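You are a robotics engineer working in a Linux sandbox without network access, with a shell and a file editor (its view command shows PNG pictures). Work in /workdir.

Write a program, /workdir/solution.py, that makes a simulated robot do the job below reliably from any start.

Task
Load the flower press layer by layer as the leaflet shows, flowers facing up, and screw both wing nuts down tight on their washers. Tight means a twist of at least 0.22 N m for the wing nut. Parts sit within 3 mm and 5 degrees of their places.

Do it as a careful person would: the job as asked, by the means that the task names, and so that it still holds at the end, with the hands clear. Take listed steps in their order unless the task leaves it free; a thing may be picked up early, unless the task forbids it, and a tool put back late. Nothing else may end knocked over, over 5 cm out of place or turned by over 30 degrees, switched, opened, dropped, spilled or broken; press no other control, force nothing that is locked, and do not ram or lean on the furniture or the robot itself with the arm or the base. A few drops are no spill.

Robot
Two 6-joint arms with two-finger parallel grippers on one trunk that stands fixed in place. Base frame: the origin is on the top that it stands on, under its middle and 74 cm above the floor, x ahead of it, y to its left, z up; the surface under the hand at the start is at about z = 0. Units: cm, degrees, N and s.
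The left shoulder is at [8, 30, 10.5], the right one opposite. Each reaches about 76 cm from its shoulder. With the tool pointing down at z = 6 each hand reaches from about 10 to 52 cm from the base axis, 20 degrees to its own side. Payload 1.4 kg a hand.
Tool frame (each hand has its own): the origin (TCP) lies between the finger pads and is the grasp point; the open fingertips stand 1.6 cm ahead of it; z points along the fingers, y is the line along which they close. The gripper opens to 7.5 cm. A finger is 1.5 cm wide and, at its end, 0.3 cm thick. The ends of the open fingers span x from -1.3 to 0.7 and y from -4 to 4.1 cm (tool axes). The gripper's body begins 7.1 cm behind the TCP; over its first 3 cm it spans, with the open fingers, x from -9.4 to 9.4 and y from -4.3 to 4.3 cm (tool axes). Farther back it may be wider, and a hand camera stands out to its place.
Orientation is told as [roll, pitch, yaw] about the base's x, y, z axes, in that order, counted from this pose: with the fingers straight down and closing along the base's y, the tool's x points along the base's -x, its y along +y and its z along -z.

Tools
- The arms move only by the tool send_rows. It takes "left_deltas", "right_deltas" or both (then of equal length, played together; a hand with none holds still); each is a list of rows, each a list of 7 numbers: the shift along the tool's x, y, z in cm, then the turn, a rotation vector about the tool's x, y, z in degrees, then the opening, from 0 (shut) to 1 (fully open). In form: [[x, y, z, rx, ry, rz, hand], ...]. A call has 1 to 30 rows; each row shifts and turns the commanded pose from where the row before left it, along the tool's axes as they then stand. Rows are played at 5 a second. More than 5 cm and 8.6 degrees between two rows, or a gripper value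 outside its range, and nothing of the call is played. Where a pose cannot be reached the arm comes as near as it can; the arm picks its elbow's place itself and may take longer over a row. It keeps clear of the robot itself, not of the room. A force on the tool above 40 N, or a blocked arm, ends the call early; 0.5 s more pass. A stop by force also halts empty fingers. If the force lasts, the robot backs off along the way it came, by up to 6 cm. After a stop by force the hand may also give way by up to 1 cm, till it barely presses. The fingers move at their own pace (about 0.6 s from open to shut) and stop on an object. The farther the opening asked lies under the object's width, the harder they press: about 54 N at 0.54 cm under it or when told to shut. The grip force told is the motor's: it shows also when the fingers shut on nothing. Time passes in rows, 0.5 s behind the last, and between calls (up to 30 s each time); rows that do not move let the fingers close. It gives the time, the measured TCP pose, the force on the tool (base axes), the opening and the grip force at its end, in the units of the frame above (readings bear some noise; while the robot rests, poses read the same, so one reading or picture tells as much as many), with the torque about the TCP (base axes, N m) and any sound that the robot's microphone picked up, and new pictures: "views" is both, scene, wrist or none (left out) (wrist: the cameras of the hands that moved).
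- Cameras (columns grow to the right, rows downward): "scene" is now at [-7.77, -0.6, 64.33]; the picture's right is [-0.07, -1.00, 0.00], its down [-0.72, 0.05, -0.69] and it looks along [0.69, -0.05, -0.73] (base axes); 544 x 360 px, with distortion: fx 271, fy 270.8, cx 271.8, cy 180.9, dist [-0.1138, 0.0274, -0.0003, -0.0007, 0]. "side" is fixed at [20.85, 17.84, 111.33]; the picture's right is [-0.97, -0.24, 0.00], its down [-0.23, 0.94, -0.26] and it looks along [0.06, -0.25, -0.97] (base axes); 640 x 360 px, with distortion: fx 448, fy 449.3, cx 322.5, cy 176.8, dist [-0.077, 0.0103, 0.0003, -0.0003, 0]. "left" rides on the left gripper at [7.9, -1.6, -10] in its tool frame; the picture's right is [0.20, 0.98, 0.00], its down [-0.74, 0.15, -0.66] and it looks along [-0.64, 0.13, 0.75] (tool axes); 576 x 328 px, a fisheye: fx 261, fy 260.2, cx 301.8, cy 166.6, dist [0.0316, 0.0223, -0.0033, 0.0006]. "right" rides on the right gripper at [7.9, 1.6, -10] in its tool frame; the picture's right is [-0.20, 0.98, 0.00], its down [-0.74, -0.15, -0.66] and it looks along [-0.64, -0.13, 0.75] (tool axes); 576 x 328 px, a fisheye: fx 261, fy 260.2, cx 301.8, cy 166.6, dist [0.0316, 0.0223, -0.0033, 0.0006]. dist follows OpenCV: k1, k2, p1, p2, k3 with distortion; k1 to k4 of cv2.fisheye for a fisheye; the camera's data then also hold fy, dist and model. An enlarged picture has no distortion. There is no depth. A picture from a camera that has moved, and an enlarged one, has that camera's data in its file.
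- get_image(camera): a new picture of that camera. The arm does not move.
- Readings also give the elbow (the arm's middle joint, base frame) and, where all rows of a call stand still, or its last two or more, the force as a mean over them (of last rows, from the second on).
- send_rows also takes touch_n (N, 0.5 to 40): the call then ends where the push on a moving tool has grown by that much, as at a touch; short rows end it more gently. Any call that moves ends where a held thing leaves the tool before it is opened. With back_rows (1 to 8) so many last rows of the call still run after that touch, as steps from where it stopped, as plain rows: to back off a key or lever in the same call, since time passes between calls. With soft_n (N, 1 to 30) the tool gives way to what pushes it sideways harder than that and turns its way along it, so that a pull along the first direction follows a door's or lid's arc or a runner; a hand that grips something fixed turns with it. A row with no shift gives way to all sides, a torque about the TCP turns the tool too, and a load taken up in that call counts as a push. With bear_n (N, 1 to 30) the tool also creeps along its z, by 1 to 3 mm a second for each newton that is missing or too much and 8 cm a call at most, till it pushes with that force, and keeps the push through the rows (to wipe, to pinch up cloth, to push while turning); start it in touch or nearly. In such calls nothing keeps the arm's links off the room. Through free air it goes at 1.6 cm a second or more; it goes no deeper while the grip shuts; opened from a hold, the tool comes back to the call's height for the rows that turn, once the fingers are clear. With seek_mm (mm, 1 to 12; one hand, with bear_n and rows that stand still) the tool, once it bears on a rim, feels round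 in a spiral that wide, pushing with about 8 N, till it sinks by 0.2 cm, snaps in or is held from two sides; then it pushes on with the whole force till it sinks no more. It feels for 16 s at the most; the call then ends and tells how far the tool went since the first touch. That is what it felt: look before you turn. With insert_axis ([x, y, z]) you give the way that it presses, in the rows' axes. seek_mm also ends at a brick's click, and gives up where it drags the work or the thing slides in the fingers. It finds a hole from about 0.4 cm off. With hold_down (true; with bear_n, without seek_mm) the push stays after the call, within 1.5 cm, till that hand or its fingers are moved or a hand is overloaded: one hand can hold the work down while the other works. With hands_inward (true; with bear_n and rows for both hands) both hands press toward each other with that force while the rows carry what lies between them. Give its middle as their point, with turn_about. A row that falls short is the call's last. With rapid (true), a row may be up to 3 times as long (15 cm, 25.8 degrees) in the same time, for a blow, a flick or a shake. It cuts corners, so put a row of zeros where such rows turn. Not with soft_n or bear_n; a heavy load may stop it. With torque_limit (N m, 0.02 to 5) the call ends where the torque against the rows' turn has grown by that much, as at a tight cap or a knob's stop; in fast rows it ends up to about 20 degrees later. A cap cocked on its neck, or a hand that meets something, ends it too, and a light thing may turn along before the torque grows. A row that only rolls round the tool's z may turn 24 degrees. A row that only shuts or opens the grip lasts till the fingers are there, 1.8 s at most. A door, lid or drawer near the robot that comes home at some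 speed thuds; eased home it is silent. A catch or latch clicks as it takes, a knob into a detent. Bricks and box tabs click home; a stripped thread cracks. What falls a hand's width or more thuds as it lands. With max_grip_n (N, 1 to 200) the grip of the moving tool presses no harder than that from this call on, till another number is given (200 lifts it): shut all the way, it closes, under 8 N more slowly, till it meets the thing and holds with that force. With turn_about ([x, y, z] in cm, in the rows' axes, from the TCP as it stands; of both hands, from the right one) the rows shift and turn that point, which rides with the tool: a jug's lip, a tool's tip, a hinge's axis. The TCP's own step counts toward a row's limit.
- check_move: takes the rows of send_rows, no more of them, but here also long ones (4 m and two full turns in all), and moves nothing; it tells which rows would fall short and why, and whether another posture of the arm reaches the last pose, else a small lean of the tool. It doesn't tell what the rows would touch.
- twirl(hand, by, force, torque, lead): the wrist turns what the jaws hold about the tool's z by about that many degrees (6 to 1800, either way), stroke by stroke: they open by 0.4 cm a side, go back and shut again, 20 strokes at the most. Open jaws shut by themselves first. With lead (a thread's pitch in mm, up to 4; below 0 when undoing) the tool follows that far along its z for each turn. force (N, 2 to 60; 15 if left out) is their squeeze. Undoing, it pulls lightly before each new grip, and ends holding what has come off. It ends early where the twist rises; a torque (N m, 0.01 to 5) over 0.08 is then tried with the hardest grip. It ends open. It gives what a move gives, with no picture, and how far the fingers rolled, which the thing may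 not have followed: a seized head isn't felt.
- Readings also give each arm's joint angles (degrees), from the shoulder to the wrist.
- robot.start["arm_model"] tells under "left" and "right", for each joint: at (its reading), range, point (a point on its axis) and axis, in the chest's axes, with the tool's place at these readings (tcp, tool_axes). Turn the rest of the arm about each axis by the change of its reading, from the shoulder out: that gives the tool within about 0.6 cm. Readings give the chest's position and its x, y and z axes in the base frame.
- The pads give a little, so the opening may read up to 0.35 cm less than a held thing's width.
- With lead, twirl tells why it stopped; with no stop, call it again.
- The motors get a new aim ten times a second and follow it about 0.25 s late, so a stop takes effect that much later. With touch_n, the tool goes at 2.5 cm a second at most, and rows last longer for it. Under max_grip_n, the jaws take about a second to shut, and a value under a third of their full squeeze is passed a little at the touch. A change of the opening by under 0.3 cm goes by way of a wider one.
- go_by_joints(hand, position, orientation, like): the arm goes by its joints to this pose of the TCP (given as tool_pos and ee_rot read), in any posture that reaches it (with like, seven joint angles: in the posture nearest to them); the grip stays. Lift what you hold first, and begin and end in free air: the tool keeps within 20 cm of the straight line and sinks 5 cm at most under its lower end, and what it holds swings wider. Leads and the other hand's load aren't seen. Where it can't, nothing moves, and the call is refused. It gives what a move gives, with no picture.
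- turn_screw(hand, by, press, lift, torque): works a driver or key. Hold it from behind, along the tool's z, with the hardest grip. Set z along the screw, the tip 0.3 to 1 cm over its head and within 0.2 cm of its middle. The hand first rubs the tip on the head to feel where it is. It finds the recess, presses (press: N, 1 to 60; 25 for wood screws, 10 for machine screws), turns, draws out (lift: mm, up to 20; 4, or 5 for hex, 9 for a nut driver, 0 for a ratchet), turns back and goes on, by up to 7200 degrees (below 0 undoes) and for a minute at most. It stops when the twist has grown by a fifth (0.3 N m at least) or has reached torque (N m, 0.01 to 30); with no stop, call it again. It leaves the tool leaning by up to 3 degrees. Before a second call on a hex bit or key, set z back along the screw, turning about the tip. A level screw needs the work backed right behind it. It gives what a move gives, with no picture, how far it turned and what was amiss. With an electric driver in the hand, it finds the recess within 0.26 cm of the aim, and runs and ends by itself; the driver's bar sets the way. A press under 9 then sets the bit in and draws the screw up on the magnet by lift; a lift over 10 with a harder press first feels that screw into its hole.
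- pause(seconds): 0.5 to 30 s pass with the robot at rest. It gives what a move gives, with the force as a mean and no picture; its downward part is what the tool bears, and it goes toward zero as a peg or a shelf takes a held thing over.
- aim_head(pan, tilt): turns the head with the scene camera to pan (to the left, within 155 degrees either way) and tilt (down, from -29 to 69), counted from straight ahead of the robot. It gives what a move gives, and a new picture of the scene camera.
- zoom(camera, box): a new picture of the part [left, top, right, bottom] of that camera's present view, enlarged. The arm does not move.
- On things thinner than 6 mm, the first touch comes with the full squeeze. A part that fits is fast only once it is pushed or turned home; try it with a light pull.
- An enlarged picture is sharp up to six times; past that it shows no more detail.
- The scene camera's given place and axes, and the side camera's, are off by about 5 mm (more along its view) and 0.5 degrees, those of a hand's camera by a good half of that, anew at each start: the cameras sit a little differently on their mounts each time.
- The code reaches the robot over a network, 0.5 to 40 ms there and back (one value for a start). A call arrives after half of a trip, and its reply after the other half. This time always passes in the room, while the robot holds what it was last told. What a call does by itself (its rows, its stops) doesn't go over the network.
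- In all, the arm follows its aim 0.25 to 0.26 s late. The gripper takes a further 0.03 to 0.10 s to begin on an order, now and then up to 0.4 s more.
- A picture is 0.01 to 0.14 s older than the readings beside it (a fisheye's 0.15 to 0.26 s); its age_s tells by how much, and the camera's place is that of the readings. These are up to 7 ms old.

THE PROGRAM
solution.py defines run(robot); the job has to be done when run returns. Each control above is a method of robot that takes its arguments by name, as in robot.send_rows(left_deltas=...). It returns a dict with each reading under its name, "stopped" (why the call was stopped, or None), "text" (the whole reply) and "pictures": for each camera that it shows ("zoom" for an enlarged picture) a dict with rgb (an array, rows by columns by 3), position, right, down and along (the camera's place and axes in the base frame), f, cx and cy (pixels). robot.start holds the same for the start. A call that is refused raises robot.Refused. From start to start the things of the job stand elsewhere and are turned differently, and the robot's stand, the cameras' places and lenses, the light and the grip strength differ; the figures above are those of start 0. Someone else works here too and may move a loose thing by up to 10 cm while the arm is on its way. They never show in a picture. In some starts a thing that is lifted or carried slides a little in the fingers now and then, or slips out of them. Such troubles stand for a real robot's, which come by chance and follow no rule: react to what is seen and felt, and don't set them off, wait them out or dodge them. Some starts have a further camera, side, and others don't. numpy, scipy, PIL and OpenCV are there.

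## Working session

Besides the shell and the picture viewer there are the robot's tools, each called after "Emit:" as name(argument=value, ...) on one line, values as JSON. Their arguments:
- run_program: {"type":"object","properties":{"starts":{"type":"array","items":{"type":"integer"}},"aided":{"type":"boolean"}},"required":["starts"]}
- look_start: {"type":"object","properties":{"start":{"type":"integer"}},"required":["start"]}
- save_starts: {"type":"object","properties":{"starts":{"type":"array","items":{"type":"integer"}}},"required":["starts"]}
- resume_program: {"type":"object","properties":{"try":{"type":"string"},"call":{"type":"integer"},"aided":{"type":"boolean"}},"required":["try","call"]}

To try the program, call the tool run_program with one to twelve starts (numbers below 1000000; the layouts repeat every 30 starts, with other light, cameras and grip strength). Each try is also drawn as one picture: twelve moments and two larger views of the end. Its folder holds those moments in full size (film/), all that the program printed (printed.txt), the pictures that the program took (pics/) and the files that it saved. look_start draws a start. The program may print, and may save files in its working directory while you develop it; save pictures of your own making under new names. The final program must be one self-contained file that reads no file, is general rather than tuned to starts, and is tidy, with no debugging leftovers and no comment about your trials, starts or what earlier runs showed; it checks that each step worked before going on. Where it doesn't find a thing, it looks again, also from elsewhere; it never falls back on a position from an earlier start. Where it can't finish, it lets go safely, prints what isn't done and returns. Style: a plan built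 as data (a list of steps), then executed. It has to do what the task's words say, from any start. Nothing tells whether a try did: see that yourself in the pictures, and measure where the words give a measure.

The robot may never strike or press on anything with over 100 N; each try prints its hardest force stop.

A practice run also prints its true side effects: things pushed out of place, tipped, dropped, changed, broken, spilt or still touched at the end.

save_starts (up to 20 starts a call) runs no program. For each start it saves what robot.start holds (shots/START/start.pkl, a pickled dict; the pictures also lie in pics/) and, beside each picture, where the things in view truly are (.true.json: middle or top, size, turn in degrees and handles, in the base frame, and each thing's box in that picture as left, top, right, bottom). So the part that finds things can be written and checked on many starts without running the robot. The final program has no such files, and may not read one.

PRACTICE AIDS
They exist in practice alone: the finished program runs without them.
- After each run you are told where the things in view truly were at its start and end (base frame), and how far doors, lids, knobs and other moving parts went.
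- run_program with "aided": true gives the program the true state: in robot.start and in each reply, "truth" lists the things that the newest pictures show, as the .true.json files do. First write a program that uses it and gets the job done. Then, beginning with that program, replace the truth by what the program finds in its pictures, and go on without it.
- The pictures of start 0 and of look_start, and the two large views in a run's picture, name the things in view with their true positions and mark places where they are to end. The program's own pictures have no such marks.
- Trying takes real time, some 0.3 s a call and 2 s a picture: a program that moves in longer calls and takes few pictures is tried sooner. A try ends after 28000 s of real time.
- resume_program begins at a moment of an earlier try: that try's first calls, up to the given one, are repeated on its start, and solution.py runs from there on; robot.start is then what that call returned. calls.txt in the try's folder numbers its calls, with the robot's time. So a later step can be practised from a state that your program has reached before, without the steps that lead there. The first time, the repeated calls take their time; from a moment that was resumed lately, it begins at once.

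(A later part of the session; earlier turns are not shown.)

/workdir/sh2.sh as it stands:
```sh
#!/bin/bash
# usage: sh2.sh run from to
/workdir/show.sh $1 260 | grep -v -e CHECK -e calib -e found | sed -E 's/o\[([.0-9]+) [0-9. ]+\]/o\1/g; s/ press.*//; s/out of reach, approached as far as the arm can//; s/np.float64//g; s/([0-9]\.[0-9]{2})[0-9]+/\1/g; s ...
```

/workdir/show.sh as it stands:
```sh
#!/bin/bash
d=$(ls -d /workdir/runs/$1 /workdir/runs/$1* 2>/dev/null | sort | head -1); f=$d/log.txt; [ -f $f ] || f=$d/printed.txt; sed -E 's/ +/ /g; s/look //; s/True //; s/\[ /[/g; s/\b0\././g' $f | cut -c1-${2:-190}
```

Emit:
run_program(starts=[1,3,7,12,19,24,14,21,25,0], aided=true)

```text
start 1: the program ran to its end; ended at 1447 s after 770 calls; force stops 0; side effects: none; picture: runs/029_start1/film.png
truly, at the start (base frame, cm): press card middle [30.7, 22.5, 2.8], turned -90.0 degrees; yellow flower sheet middle [38.9, -28.5, 2.8], turned -90.0 degrees; white blotter middle [38.9, 22.5, 2.8], turned -90.0 degrees; press card middle [22.5, -28.5, 2.8], turned -90.0 degrees; blue flower sheet middle [22.5, 22.5, 2.8], turned -90.0 degrees; white blotter middle [47.1, 22.5, 2.8], turned -90.0 degrees; press plate middle [30.7, -28.5, 3.2], turned -90.0 degrees; press washer middle [26.5, 0.0, 2.9], turned -90.0 degrees; press washer middle [26.5, -6.0, 2.9], turned -90.0 degrees; wing nut middle [22.8, 5.5, 2.9], turned 138.0 degrees; wing nut middle [15.5, -16.1, 0.7], turned -9.0 degrees; flower press leaflet middle [63.0, 27.0, 13.3], turned -90.0 degrees; yellow painting shirt middle [62.1, -18.9, 3.8], its own corners (two of the hem, then the upper outer ends) [[64.4, -15.9, 0.5], [63.4, -21.7, 0.5], [65.3, -28.4, 0.5], [57.8,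 -13.9, 0.5]], the middle of its top edge [61.7, -22.4, 6.4], 18% lying open; washing basket middle [62.7, -20.0, 3.0], turned -90.0 degrees; press base middle [37.5, -3.0, 5.1], turned -90.0 degrees; drawing board middle [34.5, -3.0, 1.5], turned -90.0 degrees
truly, at the end (base frame, cm): press card middle [37.4, -3.0, 4.0], turned -91.0 degrees; yellow flower sheet middle [37.4, -2.9, 4.4], turned -91.0 degrees; white blotter middle [37.5, -2.9, 4.8], turned -91.0 degrees; press card middle [37.5, -2.9, 5.2], turned -91.0 degrees; blue flower sheet middle [37.5, -2.9, 5.6], turned -90.0 degrees; white blotter middle [37.5, -2.9, 6.0], turned -90.0 degrees; press plate middle [37.4, -2.9, 6.8], turned -90.0 degrees; press washer middle [37.5, 4.4, 7.5], turned -90.0 degrees; press washer middle [37.5, -10.2, 7.5], turned -90.0 degrees; wing nut middle [37.6, 4.3, 8.7], turned 83.0 degrees; wing nut middle [37.4, -10.3, 8.7], turned 153.0 degrees; flower press leaflet middle [63.0, 27.0, 13.3], turned -90.0 degrees; washing basket middle [62.7, -49.0, 3.0], turned -90.0 degrees; blue painting shirt middle [63.3, -50.1, 3.8], its own corners (two of the hem, then the upper outer ends) [[61.0, -53.1, 0.5], [62.0, -47.3, 0.5], [60.1, -40.6, 0.5], [67.6, -55.1, 0.5]], the middle of its top edge [63.7, -46.6, 6.4], 17% lying open; yellow painting shirt middle [62.1, -18.9, 3.8], its own corners (two of the hem, then the upper outer ends) [[64.4, -15.9, 0.5], [63.4, -21.7, 0.5], [65.3, -28.4, 0.5], [57.8, -13.9, 0.5]], the middle of its top edge [61.7, -22.4, 6.4], 18% lying open; washing basket middle [62.7, -20.0, 3.0], turned -90.0 degrees
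screw_on nut: the nut is not where it was
DONE 767 2106

start 3: the program ran to its end; ended at 1580 s after 831 calls; force stops 0; side effects: none; picture: runs/029_start3/film.png
truly, at the start (base frame, cm): press card middle [30.7, 22.5, 2.8], turned -90.0 degrees; yellow flower sheet middle [38.9, -28.5, 2.8], turned -90.0 degrees; white blotter middle [38.9, 22.5, 2.8], turned -90.0 degrees; press card middle [22.5, -28.5, 2.8], turned -90.0 degrees; blue flower sheet middle [22.5, 22.5, 2.8], turned -90.0 degrees; white blotter middle [47.1, 22.5, 2.8], turned -90.0 degrees; press plate middle [30.7, -28.5, 3.2], turned -90.0 degrees; press washer middle [26.5, 0.0, 2.9], turned -90.0 degrees; press washer middle [26.5, -6.0, 2.9], turned -90.0 degrees; wing nut middle [14.3, 0.8, 0.7], turned -87.0 degrees; wing nut middle [14.2, -11.3, 1.1], turned -159.0 degrees; flower press leaflet middle [63.2, 25.0, 13.3], turned -90.0 degrees; yellow painting shirt middle [62.1, -18.9, 3.8], its own corners (two of the hem, then the upper outer ends) [[64.4, -15.9, 0.5], [63.4, -21.7, 0.5], [65.3, -28.4, 0.5], [57.8, -13.9, 0.5]], the middle of its top edge [61.7, -22.4, 6.4], 18% lying open; washing basket middle [62.7, -20.0, 3.0], turned -90.0 degrees; press base middle [37.5, -3.0, 5.1], turned -90.0 degrees; drawing board middle [34.5, -3.0, 1.5], turned -90.0 degrees
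truly, at the end (base frame, cm): press card middle [37.5, -3.0, 4.0], turned -90.0 degrees; yellow flower sheet middle [37.6, -3.0, 4.4], turned -90.0 degrees; white blotter middle [37.5, -2.9, 4.8], turned -90.0 degrees; press card middle [37.4, -3.0, 5.2], turned -90.0 degrees; blue flower sheet middle [37.4, -3.0, 5.6], turned -90.0 degrees; white blotter middle [37.6, -2.9, 6.0], turned -90.0 degrees; press plate middle [37.5, -3.0, 6.8], turned -90.0 degrees; press washer middle [37.5, 4.3, 7.5], turned -91.0 degrees; press washer middle [37.5, -10.2, 7.5], turned -88.0 degrees; wing nut middle [37.6, 4.3, 8.7], turned 85.0 degrees; wing nut middle [37.4, -10.3, 8.7], turned 163.0 degrees; flower press leaflet middle [63.2, 25.0, 13.3], turned -90.0 degrees; blue painting shirt middle [63.3, -50.1, 3.8], its own corners (two of the hem, then the upper outer ends) [[61.0, -53.1, 0.5], [62.0, -47.3, 0.5], [60.1, -40.6, 0.5], [67.6, -55.1, 0.5]], the middle of its top edge [63.7, -46.6, 6.4], 17% lying open; washing basket middle [62.7, -49.0, 3.0], turned -90.0 degrees; yellow painting shirt middle [62.1, -18.9, 3.8], its own corners (two of the hem, then the upper outer ends) [[64.4, -15.9, 0.5], [63.4, -21.7, 0.5], [65.3, -28.4, 0.5], [57.8, -13.9, 0.5]], the middle of its top edge [61.7, -22.4, 6.4], 18% lying open; washing basket middle [62.7, -20.0, 3.0], turned -90.0 degrees
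screw_on nut: the nut is no longer held as it was
DONE 828 2255

start 7: the program ran to its end; ended at 789 s after 476 calls; force stops 0; side effects: none; picture: runs/029_start7/film.png
truly, at the start (base frame, cm): press card middle [30.7, 22.5, 2.8], turned -90.0 degrees; yellow flower sheet middle [38.9, -28.5, 2.8], turned -90.0 degrees; white blotter middle [38.9, 22.5, 2.8], turned -90.0 degrees; press card middle [22.5, -28.5, 2.8], turned -90.0 degrees; blue flower sheet middle [22.5, 22.5, 2.8], turned -90.0 degrees; white blotter middle [47.1, 22.5, 2.8], turned -90.0 degrees; press plate middle [30.7, -28.5, 3.2], turned -90.0 degrees; press washer middle [26.5, 0.0, 2.9], turned -90.0 degrees; press washer middle [26.5, -6.0, 2.9], turned -90.0 degrees; wing nut middle [23.9, 5.4, 2.9], turned 73.0 degrees; wing nut middle [13.3, -16.6, 0.6], turned 113.0 degrees; flower press leaflet middle [63.0, 27.0, 13.3], turned -90.0 degrees; yellow painting shirt middle [62.1, -18.9, 3.8], its own corners (two of the hem, then the upper outer ends) [[64.4, -15.9, 0.5], [63.4, -21.7, 0.5], [65.3, -28.4, 0.5], [57.8, -13.9, 0.5]], the middle of its top edge [61.7, -22.4, 6.4], 18% lying open; washing basket middle [62.7, -20.0, 3.0], turned -90.0 degrees; press base middle [37.5, -3.0, 5.1], turned -90.0 degrees; drawing board middle [34.5, -3.0, 1.5], turned -90.0 degrees
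truly, at the end (base frame, cm): press card middle [33.3, -7.9, 4.8], turned -71.0 degrees; yellow flower sheet middle [33.3, -7.9, 5.2], turned -71.0 degrees; white blotter middle [33.1, -7.9, 5.6], turned -71.0 degrees; press card middle [33.2, -8.0, 6.0], turned -71.0 degrees; blue flower sheet middle [33.0, -7.9, 6.3], turned -72.0 degrees; white blotter middle [33.1, -7.9, 6.7], turned -71.0 degrees; press plate middle [32.9, -8.0, 7.5], turned -71.0 degrees; press washer middle [30.5, -1.0, 7.9], turned -134.0 degrees; press washer middle [35.1, -14.9, 8.6], turned -20.0 degrees; wing nut middle [37.4, 4.2, 2.9], turned -38.0 degrees; wing nut middle [29.9, 10.6, 2.5], turned 52.0 degrees; flower press leaflet middle [63.0, 27.0, 13.3], turned -90.0 degrees; blue painting shirt middle [63.3, -50.1, 3.8], its own corners (two of the hem, then the upper outer ends) [[61.0, -53.1, 0.5], [62.0, -47.3, 0.5], [60.1, -40.6, 0.5], [67.6, -55.1, 0.5]], the middle of its top edge [63.7, -46.6, 6.4], 17% lying open; washing basket middle [62.7, -49.0, 3.0], turned -90.0 degrees; press base middle [33.2, -8.0, 5.9], turned -71.0 degrees; yellow painting shirt middle [62.1, -18.9, 3.8], its own corners (two of the hem, then the upper outer ends) [[64.4, -15.9, 0.5], [63.4, -21.7, 0.5], [65.3, -28.4, 0.5], [57.8, -13.9, 0.5]], the middle of its top edge [61.7, -22.4, 6.4], 18% lying open
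screw_on nut: the nut is not where it was
screw_on nut: the nut is no longer held as it was
screw_on nut: the nut does not sit on its bolt
screw_on nut: the nut is not where it was
screw_on nut: the nut is not where it was
screw_on nut: the nut is not where it was
screw_on nut: the nut is not where it was
Stopped: gave up after 7 tries. Not done: 5

start 12: the program ran to its end; ended at 1513 s after 823 calls; force stops 0; side effects: none; picture: runs/029_start12/film.png
truly, at the start (base frame, cm): press card middle [30.7, 22.5, 2.8], turned -90.0 degrees; yellow flower sheet middle [38.9, -28.5, 2.8], turned -90.0 degrees; white blotter middle [38.9, 22.5, 2.8], turned -90.0 degrees; press card middle [22.5, -28.5, 2.8], turned -90.0 degrees; blue flower sheet middle [22.5, 22.5, 2.8], turned -90.0 degrees; white blotter middle [47.1, 22.5, 2.8], turned -90.0 degrees; press plate middle [30.7, -28.5, 3.2], turned -90.0 degrees; press washer middle [26.5, 0.0, 2.9], turned -90.0 degrees; press washer middle [26.5, -6.0, 2.9], turned -90.0 degrees; wing nut middle [14.4, 11.9, 0.6], turned -136.0 degrees; wing nut middle [22.8, -10.8, 2.9], turned -159.0 degrees; flower press leaflet middle [63.0, 27.0, 13.3], turned -90.0 degrees; yellow painting shirt middle [62.1, -18.9, 3.8], its own corners (two of the hem, then the upper outer ends) [[64.4, -15.9, 0.5], [63.4, -21.7, 0.5], [65.3, -28.4, 0.5], [57.8, -13.9, 0.5]], the middle of its top edge [61.7, -22.4, 6.4], 18% lying open; washing basket middle [62.7, -20.0, 3.0], turned -90.0 degrees; press base middle [37.5, -3.0, 5.1], turned -90.0 degrees; drawing board middle [34.5, -3.0, 1.5], turned -90.0 degrees
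truly, at the end (base frame, cm): press card middle [37.6, -3.0, 4.0], turned -90.0 degrees; yellow flower sheet middle [37.5, -2.9, 4.4], turned -90.0 degrees; white blotter middle [37.5, -3.0, 4.8], turned -90.0 degrees; press card middle [37.4, -3.0, 5.2], turned -90.0 degrees; blue flower sheet middle [37.5, -3.0, 5.6], turned -90.0 degrees; white blotter middle [37.5, -2.9, 6.0], turned -90.0 degrees; press plate middle [37.4, -3.1, 6.8], turned -91.0 degrees; press washer middle [37.5, 4.3, 7.5], turned -91.0 degrees; press washer middle [37.4, -10.4, 7.5], turned -90.0 degrees; wing nut middle [37.5, 4.3, 8.7], turned 83.0 degrees; wing nut middle [37.4, -10.3, 8.7], turned 161.0 degrees; flower press leaflet middle [63.0, 27.0, 13.3], turned -90.0 degrees; washing basket middle [62.7, -49.0, 3.0], turned -90.0 degrees; blue painting shirt middle [63.3, -50.1, 3.8], its own corners (two of the hem, then the upper outer ends) [[61.0, -53.1, 0.5], [62.0, -47.3, 0.5], [60.1, -40.6, 0.5], [67.6, -55.1, 0.5]], the middle of its top edge [63.7, -46.6, 6.4], 17% lying open; yellow painting shirt middle [62.1, -18.9, 3.8], its own corners (two of the hem, then the upper outer ends) [[64.4, -15.9, 0.5], [63.4, -21.7, 0.5], [65.3, -28.4, 0.5], [57.8, -13.9, 0.5]], the middle of its top edge [61.7, -22.4, 6.4], 18% lying open; washing basket middle [62.7, -20.0, 3.0], turned -90.0 degrees
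DONE 820 2151

start 19: the program ran to its end; ended at 360 s after 214 calls; force stops 0; side effects: none; picture: runs/029_start19/film.png
truly, at the start (base frame, cm): press card middle [30.7, 12.5, 2.8], turned -90.0 degrees; yellow flower sheet middle [38.9, -38.5, 2.8], turned -90.0 degrees; white blotter middle [38.9, 12.5, 2.8], turned -90.0 degrees; press card middle [22.5, -38.5, 2.8], turned -90.0 degrees; blue flower sheet middle [22.5, 12.5, 2.8], turned -90.0 degrees; white blotter middle [47.1, 12.5, 2.8], turned -90.0 degrees; press plate middle [30.7, -38.5, 3.2], turned -90.0 degrees; press washer middle [26.5, -10.0, 2.9], turned -90.0 degrees; press washer middle [26.5, -16.0, 2.9], turned -90.0 degrees; wing nut middle [21.3, -2.6, 2.9], turned 73.0 degrees; wing nut middle [17.3, -17.6, 1.2], turned -115.0 degrees; press base middle [37.5, -13.0, 5.1], turned -90.0 degrees; drawing board middle [34.5, -13.0, 1.5], turned -90.0 degrees; yellow painting shirt middle [62.1, -28.9, 3.8], its own corners (two of the hem, then the upper outer ends) [[64.4, -25.9, 0.5], [63.4, -31.7, 0.5], [65.3, -38.4, 0.5], [57.8, -23.9, 0.5]], the middle of its top edge [61.7, -32.4, 6.4], 18% lying open; washing basket middle [62.7, -30.0, 3.0], turned -90.0 degrees; flower press leaflet middle [63.0, 17.0, 13.3], turned -90.0 degrees
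truly, at the end (base frame, cm): press card middle [37.6, -13.0, 4.0], turned -90.0 degrees; yellow flower sheet middle [37.5, -13.0, 4.4], turned -90.0 degrees; white blotter middle [37.5, -13.0, 4.8], turned -90.0 degrees; press card middle [37.5, -13.0, 5.2], turned -90.0 degrees; blue flower sheet middle [37.4, -13.0, 5.6], turned -90.0 degrees; white blotter middle [47.1, 12.5, 2.8], turned -90.0 degrees; press plate middle [30.7, -38.5, 3.2], turned -90.0 degrees; press washer middle [26.5, -10.0, 2.9], turned -90.0 degrees; press washer middle [26.5, -16.0, 2.9], turned -90.0 degrees; wing nut middle [21.3, -2.6, 2.9], turned 73.0 degrees; wing nut middle [17.3, -17.6, 1.2], turned -115.0 degrees; flower press leaflet middle [63.0, 17.0, 13.3], turned -90.0 degrees; blue painting shirt middle [63.3, -60.1, 3.8], its own corners (two of the hem, then the upper outer ends) [[61.0, -63.1, 0.5], [62.0, -57.3, 0.5], [60.1, -50.6, 0.5], [67.6, -65.1, 0.5]], the middle of its top edge [63.7, -56.6, 6.4], 17% lying open; washing basket middle [62.7, -59.0, 3.0], turned -90.0 degrees; yellow painting shirt middle [62.1, -28.9, 3.8], its own corners (two of the hem, then the upper outer ends) [[64.4, -25.9, 0.5], [63.4, -31.7, 0.5], [65.3, -38.4, 0.5], [57.8, -23.9, 0.5]], the middle of its top edge [61.7, -32.4, 6.4], 18% lying open; washing basket middle [62.7, -30.0, 3.0], turned -90.0 degrees
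lay blotter: the right arm did not get through
lay blotter: the blotter cannot be taken where it lies
lay blotter: the blotter cannot be taken where it lies
lay blotter: the blotter cannot be taken where it lies
lay blotter: the blotter cannot be taken where it lies
lay blotter: the blotter cannot be taken where it lies
lay blotter: the blotter cannot be taken where it lies
lay blotter: the blotter cannot be taken where it lies
Stopped: gave up after 7 tries. Not done: 9

start 24: the program ran to its end; ended at 1375 s after 725 calls; force stops 0; side effects: none; picture: runs/029_start24/film.png
truly, at the start (base frame, cm): press card middle [30.7, 22.5, 2.8], turned -90.0 degrees; yellow flower sheet middle [38.9, -28.5, 2.8], turned -90.0 degrees; white blotter middle [38.9, 22.5, 2.8], turned -90.0 degrees; press card middle [22.5, -28.5, 2.8], turned -90.0 degrees; blue flower sheet middle [22.5, 22.5, 2.8], turned -90.0 degrees; white blotter middle [47.1, 22.5, 2.8], turned -90.0 degrees; press plate middle [30.7, -28.5, 3.2], turned -90.0 degrees; press washer middle [26.5, 0.0, 2.9], turned -90.0 degrees; press washer middle [26.5, -6.0, 2.9], turned -90.0 degrees; wing nut middle [19.9, 9.2, 2.9], turned -16.0 degrees; wing nut middle [15.6, -12.4, 1.1], turned -27.0 degrees; flower press leaflet middle [62.8, 27.8, 13.3], turned -89.0 degrees; yellow painting shirt middle [62.1, -18.9, 3.8], its own corners (two of the hem, then the upper outer ends) [[64.4, -15.9, 0.5], [63.4, -21.7, 0.5], [65.3, -28.4, 0.5], [57.8, -13.9, 0.5]], the middle of its top edge [61.7, -22.4, 6.4], 18% lying open; washing basket middle [62.7, -20.0, 3.0], turned -90.0 degrees; press base middle [37.5, -3.0, 5.1], turned -90.0 degrees; drawing board middle [34.5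, -3.0, 1.5], turned -90.0 degrees
truly, at the end (base frame, cm): press card middle [37.5, -2.9, 4.0], turned -90.0 degrees; yellow flower sheet middle [37.5, -2.9, 4.4], turned -90.0 degrees; white blotter middle [37.5, -2.9, 4.8], turned -90.0 degrees; press card middle [37.5, -3.0, 5.2], turned -90.0 degrees; blue flower sheet middle [37.4, -2.9, 5.6], turned -90.0 degrees; white blotter middle [37.5, -2.9, 6.0], turned -90.0 degrees; press plate middle [37.4, -2.9, 6.8], turned -90.0 degrees; press washer middle [37.6, 4.3, 7.5], turned -88.0 degrees; press washer middle [37.5, -10.3, 7.5], turned -88.0 degrees; wing nut middle [37.6, 4.3, 8.7], turned 82.0 degrees; wing nut middle [37.4, -10.3, 8.7], turned 153.0 degrees; flower press leaflet middle [62.8, 27.8, 13.3], turned -89.0 degrees; washing basket middle [62.7, -49.0, 3.0], turned -90.0 degrees; blue painting shirt middle [63.3, -50.1, 3.8], its own corners (two of the hem, then the upper outer ends) [[61.0, -53.1, 0.5], [62.0, -47.3, 0.5], [60.1, -40.6, 0.5], [67.6, -55.1, 0.5]], the middle of its top edge [63.7, -46.6, 6.4], 17% lying open; yellow painting shirt middle [62.1, -18.9, 3.8], its own corners (two of the hem, then the upper outer ends) [[64.4, -15.9, 0.5], [63.4, -21.7, 0.5], [65.3, -28.4, 0.5], [57.8, -13.9, 0.5]], the middle of its top edge [61.7, -22.4, 6.4], 18% lying open; washing basket middle [62.7, -20.0, 3.0], turned -90.0 degrees
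screw_on nut: the nut is not where it was
DONE 722 1932

start 14: the program ran to its end; ended at 1313 s after 708 calls; force stops 0; side effects: none; picture: runs/029_start14/film.png
truly, at the start (base frame, cm): press card middle [30.7, 22.5, 2.8], turned -90.0 degrees; yellow flower sheet middle [38.9, -28.5, 2.8], turned -90.0 degrees; white blotter middle [38.9, 22.5, 2.8], turned -90.0 degrees; press card middle [22.5, -28.5, 2.8], turned -90.0 degrees; blue flower sheet middle [22.5, 22.5, 2.8], turned -90.0 degrees; white blotter middle [47.1, 22.5, 2.8], turned -90.0 degrees; press plate middle [30.7, -28.5, 3.2], turned -90.0 degrees; press washer middle [26.5, 0.0, 2.9], turned -90.0 degrees; press washer middle [26.5, -6.0, 2.9], turned -90.0 degrees; wing nut middle [18.2, 6.4, 2.9], turned 163.0 degrees; wing nut middle [13.6, -8.9, 1.1], turned 173.0 degrees; flower press leaflet middle [63.0, 27.0, 13.3], turned -90.0 degrees; yellow painting shirt middle [62.1, -18.9, 3.8], its own corners (two of the hem, then the upper outer ends) [[64.4, -15.9, 0.5], [63.4, -21.7, 0.5], [65.3, -28.4, 0.5], [57.8, -13.9, 0.5]], the middle of its top edge [61.7, -22.4, 6.4], 18% lying open; washing basket middle [62.7, -20.0, 3.0], turned -90.0 degrees; press base middle [37.5, -3.0, 5.1], turned -90.0 degrees; drawing board middle [34.5, -3.0, 1.5], turned -90.0 degrees
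truly, at the end (base frame, cm): press card middle [37.6, -2.9, 4.0], turned -90.0 degrees; yellow flower sheet middle [37.5, -2.9, 4.4], turned -90.0 degrees; white blotter middle [37.5, -3.0, 4.8], turned -91.0 degrees; press card middle [37.5, -3.0, 5.2], turned -91.0 degrees; blue flower sheet middle [37.4, -2.9, 5.6], turned -90.0 degrees; white blotter middle [37.4, -2.9, 6.0], turned -91.0 degrees; press plate middle [37.5, -2.9, 6.8], turned -91.0 degrees; press washer middle [37.6, 4.3, 7.5], turned -91.0 degrees; press washer middle [37.4, -10.2, 7.5], turned -88.0 degrees; wing nut middle [37.6, 4.3, 8.7], turned -96.0 degrees; wing nut middle [37.4, -10.3, 8.7], turned 162.0 degrees; flower press leaflet middle [63.0, 27.0, 13.3], turned -90.0 degrees; washing basket middle [62.7, -49.0, 3.0], turned -90.0 degrees; blue painting shirt middle [63.3, -50.1, 3.8], its own corners (two of the hem, then the upper outer ends) [[61.0, -53.1, 0.5], [62.0, -47.3, 0.5], [60.1, -40.6, 0.5], [67.6, -55.1, 0.5]], the middle of its top edge [63.7, -46.6, 6.4], 17% lying open; yellow painting shirt middle [62.1, -18.9, 3.8], its own corners (two of the hem, then the upper outer ends) [[64.4, -15.9, 0.5], [63.4, -21.7, 0.5], [65.3, -28.4, 0.5], [57.8, -13.9, 0.5]], the middle of its top edge [61.7, -22.4, 6.4], 18% lying open; washing basket middle [62.7, -20.0, 3.0], turned -90.0 degrees
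screw_on nut: the nut is on a bolt and must not be lifted
screw_on nut: the nut is on a bolt and must not be lifted
DONE 705 1931

start 21: the program ran to its end; ended at 1209 s after 621 calls; force stops 0; side effects: none; picture: runs/029_start21/film.png
truly, at the start (base frame, cm): press card middle [30.7, 22.5, 2.8], turned -90.0 degrees; yellow flower sheet middle [38.9, -28.5, 2.8], turned -90.0 degrees; white blotter middle [38.9, 22.5, 2.8], turned -90.0 degrees; press card middle [22.5, -28.5, 2.8], turned -90.0 degrees; blue flower sheet middle [22.5, 22.5, 2.8], turned -90.0 degrees; white blotter middle [47.1, 22.5, 2.8], turned -90.0 degrees; press plate middle [30.7, -28.5, 3.2], turned -90.0 degrees; press washer middle [26.5, 0.0, 2.9], turned -90.0 degrees; press washer middle [26.5, -6.0, 2.9], turned -90.0 degrees; wing nut middle [26.6, 9.9, 2.9], turned -157.0 degrees; wing nut middle [15.4, -14.7, 1.1], turned 83.0 degrees; flower press leaflet middle [62.9, 28.9, 13.3], turned -91.0 degrees; yellow painting shirt middle [62.1, -18.9, 3.8], its own corners (two of the hem, then the upper outer ends) [[64.4, -15.9, 0.5], [63.4, -21.7, 0.5], [65.3, -28.4, 0.5], [57.8, -13.9, 0.5]], the middle of its top edge [61.7, -22.4, 6.4], 18% lying open; washing basket middle [62.7, -20.0, 3.0], turned -90.0 degrees; press base middle [37.5, -3.0, 5.1], turned -90.0 degrees; drawing board middle [34.5, -3.0, 1.5], turned -90.0 degrees
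truly, at the end (base frame, cm): press card middle [37.5, -3.0, 4.0], turned -90.0 degrees; yellow flower sheet middle [37.5, -3.0, 4.4], turned -90.0 degrees; white blotter middle [37.4, -3.0, 4.8], turned -90.0 degrees; press card middle [37.5, -2.9, 5.2], turned -90.0 degrees; blue flower sheet middle [37.5, -3.1, 5.6], turned -90.0 degrees; white blotter middle [37.5, -3.0, 6.0], turned -90.0 degrees; press plate middle [37.4, -3.1, 6.8], turned -91.0 degrees; press washer middle [37.5, 4.3, 7.5], turned -91.0 degrees; press washer middle [37.4, -10.3, 7.5], turned -91.0 degrees; wing nut middle [37.6, 4.3, 8.7], turned -96.0 degrees; wing nut middle [37.4, -10.3, 8.7], turned 163.0 degrees; flower press leaflet middle [62.9, 28.9, 13.3], turned -91.0 degrees; washing basket middle [62.7, -49.0, 3.0], turned -90.0 degrees; blue painting shirt middle [63.3, -50.1, 3.8], its own corners (two of the hem, then the upper outer ends) [[61.0, -53.1, 0.5], [62.0, -47.3, 0.5], [60.1, -40.6, 0.5], [67.6, -55.1, 0.5]], the middle of its top edge [63.7, -46.6, 6.4], 17% lying open; yellow painting shirt middle [62.1, -18.9, 3.8], its own corners (two of the hem, then the upper outer ends) [[64.4, -15.9, 0.5], [63.4, -21.7, 0.5], [65.3, -28.4, 0.5], [57.8, -13.9, 0.5]], the middle of its top edge [61.7, -22.4, 6.4], 18% lying open; washing basket middle [62.7, -20.0, 3.0], turned -90.0 degrees
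DONE 618 1674

start 25: the program ran to its end; ended at 259 s after 284 calls; force stops 0; side effects: none; picture: runs/029_start25/film.png
truly, at the start (base frame, cm): press card middle [25.7, 17.5, 2.8], turned -90.0 degrees; yellow flower sheet middle [33.9, -33.5, 2.8], turned -90.0 degrees; white blotter middle [33.9, 17.5, 2.8], turned -90.0 degrees; press card middle [17.5, -33.5, 2.8], turned -90.0 degrees; blue flower sheet middle [17.5, 17.5, 2.8], turned -90.0 degrees; white blotter middle [42.1, 17.5, 2.8], turned -90.0 degrees; press plate middle [25.7, -33.5, 3.2], turned -90.0 degrees; press washer middle [21.5, -5.0, 2.9], turned -90.0 degrees; press washer middle [21.5, -11.0, 2.9], turned -90.0 degrees; wing nut middle [11.1, -1.6, 1.1], turned -56.0 degrees; wing nut middle [15.7, -17.1, 2.9], turned -54.0 degrees; flower press leaflet middle [57.3, 22.4, 13.3], turned -90.0 degrees; yellow painting shirt middle [57.1, -23.9, 3.8], its own corners (two of the hem, then the upper outer ends) [[59.4, -20.9, 0.5], [58.4, -26.7, 0.5], [60.3, -33.4, 0.5], [52.8, -18.9, 0.5]], the middle of its top edge [56.7, -27.4, 6.4], 18% lying open; washing basket middle [57.7, -25.0, 3.0], turned -90.0 degrees; press base middle [32.5, -8.0, 5.1], turned -90.0 degrees; drawing board middle [29.5, -8.0, 1.5], turned -90.0 degrees
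truly, at the end (base frame, cm): press card middle [32.6, -8.1, 4.0], turned -90.0 degrees; yellow flower sheet middle [32.6, -8.0, 4.4], turned -90.0 degrees; white blotter middle [32.6, -7.9, 4.8], turned -90.0 degrees; press card middle [17.5, -33.5, 2.8], turned -90.0 degrees; blue flower sheet middle [17.5, 17.5, 2.8], turned -90.0 degrees; white blotter middle [42.1, 17.5, 2.8], turned -90.0 degrees; press plate middle [25.7, -33.5, 3.2], turned -90.0 degrees; press washer middle [21.5, -5.0, 2.9], turned -90.0 degrees; press washer middle [21.5, -11.0, 2.9], turned -90.0 degrees; wing nut middle [11.1, -1.6, 1.1], turned -56.0 degrees; wing nut middle [15.7, -17.1, 2.9], turned -54.0 degrees; flower press leaflet middle [57.3, 22.4, 13.3], turned -90.0 degrees; blue painting shirt middle [58.3, -55.1, 3.8], its own corners (two of the hem, then the upper outer ends) [[56.0, -58.1, 0.5], [57.0, -52.3, 0.5], [55.1, -45.6, 0.5], [62.6, -60.1, 0.5]], the middle of its top edge [58.7, -51.6, 6.4], 17% lying open; washing basket middle [57.7, -54.0, 3.0], turned -90.0 degrees; yellow painting shirt middle [57.1, -23.9, 3.8], its own corners (two of the hem, then the upper outer ends) [[59.4, -20.9, 0.5], [58.4, -26.7, 0.5], [60.3, -33.4, 0.5], [52.8, -18.9, 0.5]], the middle of its top edge [56.7, -27.4, 6.4], 18% lying open; washing basket middle [57.7, -25.0, 3.0], turned -90.0 degrees
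lay card: the card cannot be taken where it lies
lay card: the card cannot be taken where it lies
lay card: the card cannot be taken where it lies
lay card: the card cannot be taken where it lies
lay card: the card cannot be taken where it lies
lay card: the card cannot be taken where it lies
lay card: the card cannot be taken where it lies
Stopped: gave up after 7 tries. Not done: 11

start 0: the program ran to its end; ended at 315 s after 192 calls; force stops 0; side effects: none; picture: runs/029_start0/film.png
truly, at the start (base frame, cm): press card middle [30.7, 12.5, 2.8], turned -90.0 degrees; yellow flower sheet middle [38.9, -38.5, 2.8], turned -90.0 degrees; white blotter middle [38.9, 12.5, 2.8], turned -90.0 degrees; press card middle [22.5, -38.5, 2.8], turned -90.0 degrees; blue flower sheet middle [22.5, 12.5, 2.8], turned -90.0 degrees; white blotter middle [47.1, 12.5, 2.8], turned -90.0 degrees; press plate middle [30.7, -38.5, 3.2], turned -90.0 degrees; press washer middle [26.5, -10.0, 2.9], turned -90.0 degrees; press washer middle [26.5, -16.0, 2.9], turned -90.0 degrees; wing nut middle [25.3, -0.6, 2.9], turned -54.0 degrees; wing nut middle [23.0, -20.3, 2.9], turned 9.0 degrees; press base middle [37.5, -13.0, 5.1], turned -90.0 degrees; drawing board middle [34.5, -13.0, 1.5], turned -90.0 degrees; yellow painting shirt middle [62.1, -28.9, 3.8], its own corners (two of the hem, then the upper outer ends) [[64.4, -25.9, 0.5], [63.4, -31.7, 0.5], [65.3, -38.4, 0.5], [57.8, -23.9, 0.5]], the middle of its top edge [61.7, -32.4, 6.4], 18% lying open; washing basket middle [62.7, -30.0, 3.0], turned -90.0 degrees; flower press leaflet middle [62.7, 14.3, 13.3], turned -88.0 degrees
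truly, at the end (base frame, cm): press card middle [37.6, -12.9, 4.0], turned -90.0 degrees; yellow flower sheet middle [37.5, -13.0, 4.4], turned -90.0 degrees; white blotter middle [37.5, -13.0, 4.8], turned -90.0 degrees; press card middle [37.5, -13.0, 5.2], turned -91.0 degrees; blue flower sheet middle [37.5, -13.0, 5.6], turned -91.0 degrees; white blotter middle [47.1, 12.5, 2.8], turned -90.0 degrees; press plate middle [30.7, -38.5, 3.2], turned -90.0 degrees; press washer middle [26.5, -10.0, 2.9], turned -90.0 degrees; press washer middle [26.5, -16.0, 2.9], turned -90.0 degrees; wing nut middle [25.3, -0.6, 2.9], turned -54.0 degrees; wing nut middle [23.0, -20.3, 2.9], turned 9.0 degrees; washing basket middle [62.7, -59.0, 3.0], turned -90.0 degrees; blue painting shirt middle [63.3, -60.1, 3.8], its own corners (two of the hem, then the upper outer ends) [[61.0, -63.1, 0.5], [62.0, -57.3, 0.5], [60.1, -50.6, 0.5], [67.6, -65.1, 0.5]], the middle of its top edge [63.7, -56.6, 6.4], 17% lying open; flower press leaflet middle [62.7, 14.3, 13.3], turned -88.0 degrees; yellow painting shirt middle [62.1, -28.9, 3.8], its own corners (two of the hem, then the upper outer ends) [[64.4, -25.9, 0.5], [63.4, -31.7, 0.5], [65.3, -38.4, 0.5], [57.8, -23.9, 0.5]], the middle of its top edge [61.7, -32.4, 6.4], 18% lying open; washing basket middle [62.7, -30.0, 3.0], turned -90.0 degrees
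lay blotter: the blotter cannot be taken where it lies
lay blotter: the blotter cannot be taken where it lies
lay blotter: the blotter cannot be taken where it lies
lay blotter: the blotter cannot be taken where it lies
lay blotter: the blotter cannot be taken where it lies
lay blotter: the blotter cannot be taken where it lies
lay blotter: the blotter cannot be taken where it lies
Stopped: gave up after 7 tries. Not done: 9
```

```bash
cd /workdir; sed -n 60,80p tmp/top.log | cut -c1-100; pkill -f "top -b"; ./sh2.sh 029_start19 140 175 | cut -c1-200; echo; ./show.sh 029_start0 | grep -a -A14 -m6 "STEP lay blotter" | tail -16 | cut -c1-200; echo;  ./show.sh 029_start25 | grep -a -A12 "STEP lay card" | tail -13 | cut -c1-200
```

```text
   10 root       0 -20       0      0      0 I   0.0   0.0   0:00.00 kworker/0+
   13 root       0 -20       0      0      0 I   0.0   0.0   0:00.00 kworker/R+
   14 root      20   0       0      0      0 S   0.0   0.0   0:00.03 ksoftirqd+
   15 root      20   0       0      0      0 I   0.0   0.0   0:01.64 rcu_preem+
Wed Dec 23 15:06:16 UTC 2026
%Cpu(s):  4.9 us,  2.4 sy,  0.0 ni, 92.7 id,  0.0 wa,  0.0 hi,  0.0 si,  0.0 st 
MiB Mem :   3984.7 total,   1901.3 free,   1677.0 used,    637.7 buff/cache     
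MiB Swap:      0.0 total,      0.0 free,      0.0 used.   2307.7 avail Mem 

  PID USER      PR  NI    VIRT    RES    SHR S  %CPU  %MEM     TIME+ COMMAND
    1 root      10 -10   79696  24736  10076 S   4.9   0.6   1:32.43 process_a+
 7736 agent     20   0  556676 168248  61108 S   4.9   4.1   0:23.89 python3.13
 7792 agent     20   0   19140  15508   8768 S   4.9   0.4   0:00.38 python3.13
 7795 agent     20   0  561020 172472  61156 S   4.9   4.2   0:15.24 python3.13
 7818 agent     20   0  543872 155284  61228 S   4.9   3.8   0:13.42 python3.13
    2 root      20   0       0      0      0 S   0.0   0.0   0:00.01 kthreadd
    3 root      20   0       0      0      0 S   0.0   0.0   0:00.00 pool_work+
    4 root       0 -20       0      0      0 I   0.0   0.0   0:00.00 kworker/R+
    5 root       0 -20       0      0      0 I   0.0   0.0   0:00.00 kworker/R+
    6 root       0 -20       0      0      0 I   0.0   0.0   0:00.00 kworker/R+
    7 root       0 -20       0      0      0 I   0.0   0.0   0:00.00 kworker/R+
[140] grip (6.7,) 6.74 .0
[143] r card o.86 p0.96 o.8 tool [-.03 -.05 -.01 .01 -.13 .03] part [-.14 .03 4.97] tilt .37 bolt [.11 -3.48] err [-.04 .03 -.03]
[143] STEP lay blue sheet clock 150.3 255.9
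[144] grasp r [-15. 23.01 3.75] lean 20 j[66. 28. 89. 44. 82. -22.] w 5.2 gap 7.0 askew 20.0 t 330
[147] r blue sheet o.96 p0.93 tool [-.15 -.13 -.07 -.45 -.02 .01] part [-15.01 25.5 2.62] tilt .04 bolt err [-.01 -. .02]
[150] r blue sheet o.94 p0.97 tool [.03 -.04 -.06 .05 -.01 .04] part [-15.01 25.49 2.63] tilt .18 bolt err [-.01 -.01 .03]
[151] mv r [-14.95 23.05 4.] -270 F [.1 . 1.] T .03 gap 7.04
[152] mv r [-14.93 22.96 3.85] 90 F [.2 .1 1.4] T .03 gap 7.04
[153] grip (0, 25) 5.13 23.1
[157] r blue sheet o.76 p0.93 o.77 p0.87 o.66 tool [-.11 .03 -.02 -.01 -.2 .05] part [-.15 -.08 9.57] tilt 3.04 bolt [.08 1.45] err [-.05 -.07 .07]
[164] r blue sheet o.8 p0.9 o.78 p0.95 o.78 tool [-.01 -.03 .05 . -.02 -.06] part [-.09 -.18 9.15] tilt .21 bolt [.12 .68] err [-.09 -.08 .05]
[167] r blue sheet o.79 p0.9 o.79 p0.92 o.79 tool [.06 -.01 -.04 .02 .11 .06] part [-.12 -.05 8.9] tilt .03 bolt [.05 .41] err [-.02 -.05 .]
[168] mv r [-.15 -2.57 8.66] 90 F [-.1 -.2 1.2] T .03 gap 5.11
[170] r blue sheet o.82 p0.92 o.78 p0.94 o.77 tool [-.09 -.02 .04 -.06 -.13 -.08] part [-.22 -.01 7.57] tilt .64 bolt [.13 -.87] err [-.22 -.02 .07]
[171] mv r [-.29 -2.59 7.19] 89 F [.9 -1.6 1.3] T .02 gap 5.11
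[172] grip (6.7,) 6.72 .1
[175] r blue sheet o.83 p0.96 o.75 tool [-.01 -.06 -.05 -.05 .03 .17] part [-.12 -.03 5.32] tilt .1 bolt [.07 -3.17] err [-.02 -.04 -.08]
[175] STEP lay blotter clock 150.3 309.7
[175] PRINT lay blotter: the blotter cannot be taken where it lies

--
[153] STEP lay blotter clock 4.9 264.6
[153] PRINT lay blotter: the blotter cannot be taken where it lies
[160] found p0.99 p0.86 p0.98 p1.0 m0.86 m0.88 blot[9.63 25.54 2.6 ]0 plat[-6.82 -25.51 2.6 ]0 wash[-10.95 2.98 2.7 ]0 wash[-10.98 -3.01 2.7 ]0 nut[-12.16 12.46 1.85]4 nut[-14.54 -7.33 1.81]
[160] PRINT lay blotter: the blotter cannot be taken where it lies
[166] found p0.99 p0.86 p1.0 p1.0 m0.88 m0.88 blot[9.63 25.54 2.6 ]0 plat[-6.82 -25.51 2.6 ]0 wash[-10.96 2.99 2.7 ]0 wash[-10.99 -3.01 2.7 ]0 nut[-12.2 12.49 1.86]5 nut[-14.56 -7.31 1.81]1
[166] PRINT lay blotter: the blotter cannot be taken where it lies
[172] found p0.99 p0.84 p0.98 p1.0 m0.86 m0.9 blot[9.63 25.54 2.6 ]0 plat[-6.82 -25.51 2.6 ]0 wash[-10.95 2.99 2.7 ]0 wash[-10.99 -3.01 2.7 ]0 nut[-12.2 12.45 1.84]4 nut[-14.55 -7.32 1.81]1
[172] PRINT lay blotter: the blotter cannot be taken where it lies
[178] found p0.99 p0.84 p1.0 p1.0 m0.88 m0.9 blot[9.64 25.54 2.6 ]0 plat[-6.82 -25.51 2.6 ]0 wash[-10.95 2.98 2.7 ]0 wash[-10.98 -3.01 2.7 ]0 nut[-12.2 12.43 1.84]3 nut[-14.58 -7.32 1.8 ]0
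[178] PRINT lay blotter: the blotter cannot be taken where it lies
[184] found p0.99 p0.84 p1.0 p1.0 m0.87 m0.9 blot[9.63 25.54 2.6 ]0 plat[-6.82 -25.51 2.6 ]0 wash[-10.96 2.99 2.7 ]0 wash[-10.99 -3.01 2.7 ]0 nut[-12.22 12.44 1.84]3 nut[-14.55 -7.32 1.81]1
[184] PRINT lay blotter: the blotter cannot be taken where it lies
[190] found p0.99 p0.84 p0.98 p1.0 m0.86 m0.89 blot[9.63 25.54 2.6 ]0 plat[-6.82 -25.51 2.6 ]0 wash[-10.95 2.99 2.7 ]0 wash[-10.98 -3.02 2.7 ]0 nut[-12.18 12.49 1.86]5 nut[-14.55 -7.33 1.81]
[190] PRINT lay blotter: the blotter cannot be taken where it lies
[190] PRINT Stopped: gave up after 7 tries. Not done: 9

[99] STEP lay card clock 188.9 137.5
[101] barred r [-15.01 -28.09 3.7 ] lean 10 j[-19. -32. 146. 69. 81. -110.]
[102] barred r [-15. -24.59 3.75] lean 20 j[-17. -31. 146. 71. 71. -108.]
[103] barred r [-15.01 -26.59 3.7 ] lean 10 j[-13. -33. 147. 69. 80. -103.]
[104] barred r [-15.01 -28.09 3.6 ] lean 0 j[-6. -35. 149. 66. 90. -96.]
[105] barred r [-15. -24.59 3.7 ] lean 10 j[-3. -35. 148. 68. 80. -93.]
[106] barred r [-15.01 -26.59 3.6 ] lean 0 j[2. -35. 149. 66. 90. -88.]
[107] barred r [-15. -24.59 3.6 ] lean 0 j[11. -34. 149. 65. 90. -79.]
[108] barred r [-15. -23.09 3.75] lean 20 j[5. -34. 147. 69. 110. 95.]
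[109] barred r [-15.02 -29.59 4.23] lean 0 j[-13. -34. 147. 67. 90. -103.]
[110] barred r [-14.99 -21.59 3.75] lean 20 j[12. -33. 147. 70. 110. 103.]
[111] barred r [-15. -24.59 3.75] lean 20 j[-2. -35. 148. 67. 110. 87.]
[112] barred r [-15. -23.09 3.7 ] lean 10 j[-10. -35. 148. 66. 100. 80.]
```

```bash
cd /workdir; ./sh2.sh 029_start7 300 480 | sed -n '/screw_on/,$p' | cut -c1-200
```

```text
[308] STEP screw_on nut clock 468.7 508.7
[311] grasp l [-13.64 8.36 4.05] lean 0 j[48. 17. 104. 59. 90. 31.] w 3.94 gap 5.74 askew .13 t 645
[315] l nut False o.9 m0.19 m0.44 tool [.12 .05 .02 -.19 -.22 .03] part [-13.65 8.36 1.8] tilt .13 bolt err [2.86 4.86 -.02]
[315] PRINT screw_on nut: the nut is not where it was
[324] grasp r [-24.59 -13.79 1.71] lean 5 j[51. -8. 138. 54. 87. 30.] w 3.94 gap 5.74 askew 121.54 t 665
[328] r nut o.8 m0.88 tool [-.1 .15 -.31 .38 -.24 .49] part [-23.65 -13.06 1.13] tilt 116.49 bolt err [-.34 .17 .05]
[333] r nut o.84 m0.84 tool [-.02 .04 -.04 -.07 -.02 .04] part [-23.73 -13.01 1.15] tilt 116.65 bolt err [-.41 .21 .06]
[334] mv r [-24.95 -13.61 1.63] 24 F [2.2 .1 7.6] T -.1 gap 5.68
[335] grip (0, 30) 3.86 27.1
[339] r nut o.85 m0.83 o.86 tool [.01 -.05 .31 .16 -.14 .05] part [-23.56 -12.87 4.63] tilt 116.55 bolt [24.22 -3.87] err [-.35 .06 .45]
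[340] rest [-7. 13. 2.92] 115.71 r [-8.08 13.8 3.39] lean 5 j[53. 50. 55. 75. 85. 89.]
[345] r nut o.47 o.61 m0.58 m0.62 o.59 tool [.92 -.4 .28 -.47 -1.44 -.22] part [-5.9 12.47 5.37] tilt 124.55 bolt [7.82 -3.13] err [.19 -.19 .46]
[348] STOPPED send_rows stopped in row 10 (right hand): the held thing left the tool; the commanded pose is now the measured one
[348] PRINT screw_on nut: the nut is no longer held as it was
[353] mv r [-25.11 -13.58 2.07] 24 F [-.3 1. 8.4] T .0 gap .0
[354] grip ((5.43),) 5.45 .0
[367] grasp l [-16.52 3.41 4.05] lean 0 j[58. 23. 96. 61. 90. 30.] w 3.94 gap 5.74 askew .09 t 752
[371] l nut o.78 m0.87 tool [-.05 .17 -.02 .14 -.12 -.01] part [-16.37 3.47 1.81] tilt .64 bolt err [.12 -.04 -.02]
[378] l nut o.84 m0.9 tool [.06 .02 -.02 .01 -.03 .07] part [-16.37 3.46 1.81] tilt .48 bolt err [.12 -.04 -.02]
[379] mv l [-16.1 3.27 4.32] -28 F [.3 .2 1.3] T .02 gap 5.7
[380] mv l [-16.19 3.28 4.28] -28 F [1.5 -1.8 1.] T .01 gap 5.7
[381] grip (0, 30) 3.86 28.1
[386] l nut o.87 m0.74 o.7 tool [-.01 -.07 -.09 .14 .2 -.02] part [-.02 7.07 9.97] tilt .58 bolt [.29 1.47] err [-.02 -.02 .04]
[394] l nut o.86 m0.74 o.68 tool [.03 -.01 .03 .06 -.13 .13] part [.1 7.4 8.91] tilt .27 bolt [.11 .41] err [-. -.01 -.01]
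[402] l nut o.82 m0.73 o.68 tool [-.01 -.01 -.01 -.05 -.03 -.09] part [.06 7.29 9.] tilt .09 bolt [.14 .5] err [-.04 -.01 -.02]
[409] l nut o.83 m0.73 o.69 tool [. -.01 . -.03 .03 .04] part [-.04 7.29 8.95] tilt .11 bolt [.08 .45] err [-.04 -.01 .02]
[410] mv l [.11 7.34 10.4] 52 F [2.8 -3.5 1.5] T .03 gap 3.86
[413] l nut o.83 m0.73 o.65 tool [.03 -.01 .03 .07 -.03 .08] part [.05 7.26 8.16] tilt .31 bolt [.15 -.34] err [-.05 -.04 .04]
[415] mv l [-.24 7.03 10.02] -128 F [4. -3.4 .8] T .01 gap 3.86
[416] grip ((5.43),) 5.47 .0
[421] l nut False o.79 m0.29 m0.43 tool [.01 -.04 -. -.06 .04 -.03] part [-.05 7.36 8.25] tilt .0 bolt [. -.25] err [.05 .16 6.43]
[421] PRINT screw_on nut: the nut does not sit on its bolt
[430] grasp l [-3.77 6.62 9.41] lean 5 j[51. 28. 78. 76. 95. -75.] w 3.94 gap 5.74 askew 2.18 t 861
[434] l nut False o.63 o.63 m0.13 m0.17 tool [.18 .08 .03 -.05 .34 .07] part [-3.68 6.79 6.6] tilt 3.23 bolt err [-3.6 -.46 4.77]
[434] PRINT screw_on nut: the nut is not where it was
[443] grasp l [-3.78 6.62 9.42] lean 5 j[38. 24. 81. 75. 95. 92.] w 3.94 gap 5.74 askew 2.32 t 883
[447] l nut False o.71 o.71 m0.4 m0.44 tool [-.07 .07 -.02 -.09 -.22 -.09] part [-3.69 6.8 6.6] tilt 3.37 bolt err [-3.61 -.46 4.78]
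[447] PRINT screw_on nut: the nut is not where it was
[456] grasp l [-3.72 6.71 9.43] lean 0 j[49. 27. 79. 75. 90. -77.] w 3.94 gap 5.74 askew 3.39 t 904
[460] l nut False o.66 o.66 m0.3 m0.29 tool [-.02 .05 .01 .15 -.07 -.04] part [-3.71 6.8 6.61] tilt 3.39 bolt err [-3.62 -.46 4.79]
[460] PRINT screw_on nut: the nut is not where it was
[469] grasp l [-3.74 6.71 9.45] lean 0 j[36. 24. 82. 74. 90. 90.] w 3.94 gap 5.74 askew 4.02 t 933
[473] l nut False o.71 o.71 m0.4 m0.45 tool [-.04 . -.06 .06 .02 -.04] part [-3.75 6.82 6.64] tilt 4.02 bolt err [-3.64 -.46 4.81]
[473] PRINT screw_on nut: the nut is not where it was
[473] PRINT Stopped: gave up after 7 tries. Not done: 5
```

```bash
cd /workdir/runs/029_start7; ls | grep -E '^o03[2-9]' | tr '\n' ' '; python3 -c "
import cv2,numpy as np
f=lambda im:cv2.resize(im,(1500,int(im.shape[0]*1500/im.shape[1])),interpolation=cv2.INTER_AREA)
cv2.imwrite('/workdir/tmp/v.jpg',np.vstack([f(cv2.imread(n)) for n in ['o0339_nut.jpg','o0345_nut.jpg',sorted(__import__('glob').glob('o036*find.jpg'))[0]]]))"; sed -n 338,356p calls.txt
```

```text
o0322_find.jpg o0324_cal.jpg o0328_nut.jpg o0333_nut.jpg o0339_nut.jpg o0345_nut.jpg o0360_find.jpg o0364_find.jpg o0367_cal.jpg o0371_nut.jpg o0378_nut.jpg o0386_nut.jpg o0394_nut.jpg 338 553.7 s zoom
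339 553.7 s zoom
340 554.3 s check_move
341 560.9 s send_rows
342 563.2 s send_rows
343 563.2 s get_image
344 564.2 s zoom
345 564.3 s zoom
346 567.1 s send_rows
347 569.5 s send_rows
348 572.0 s send_rows
349 573.5 s send_rows
350 576.3 s send_rows
351 577.0 s go_by_joints
352 582.8 s send_rows
353 585.3 s send_rows
354 587.7 s send_rows
355 590.4 s send_rows
356 595.2 s send_rows
```

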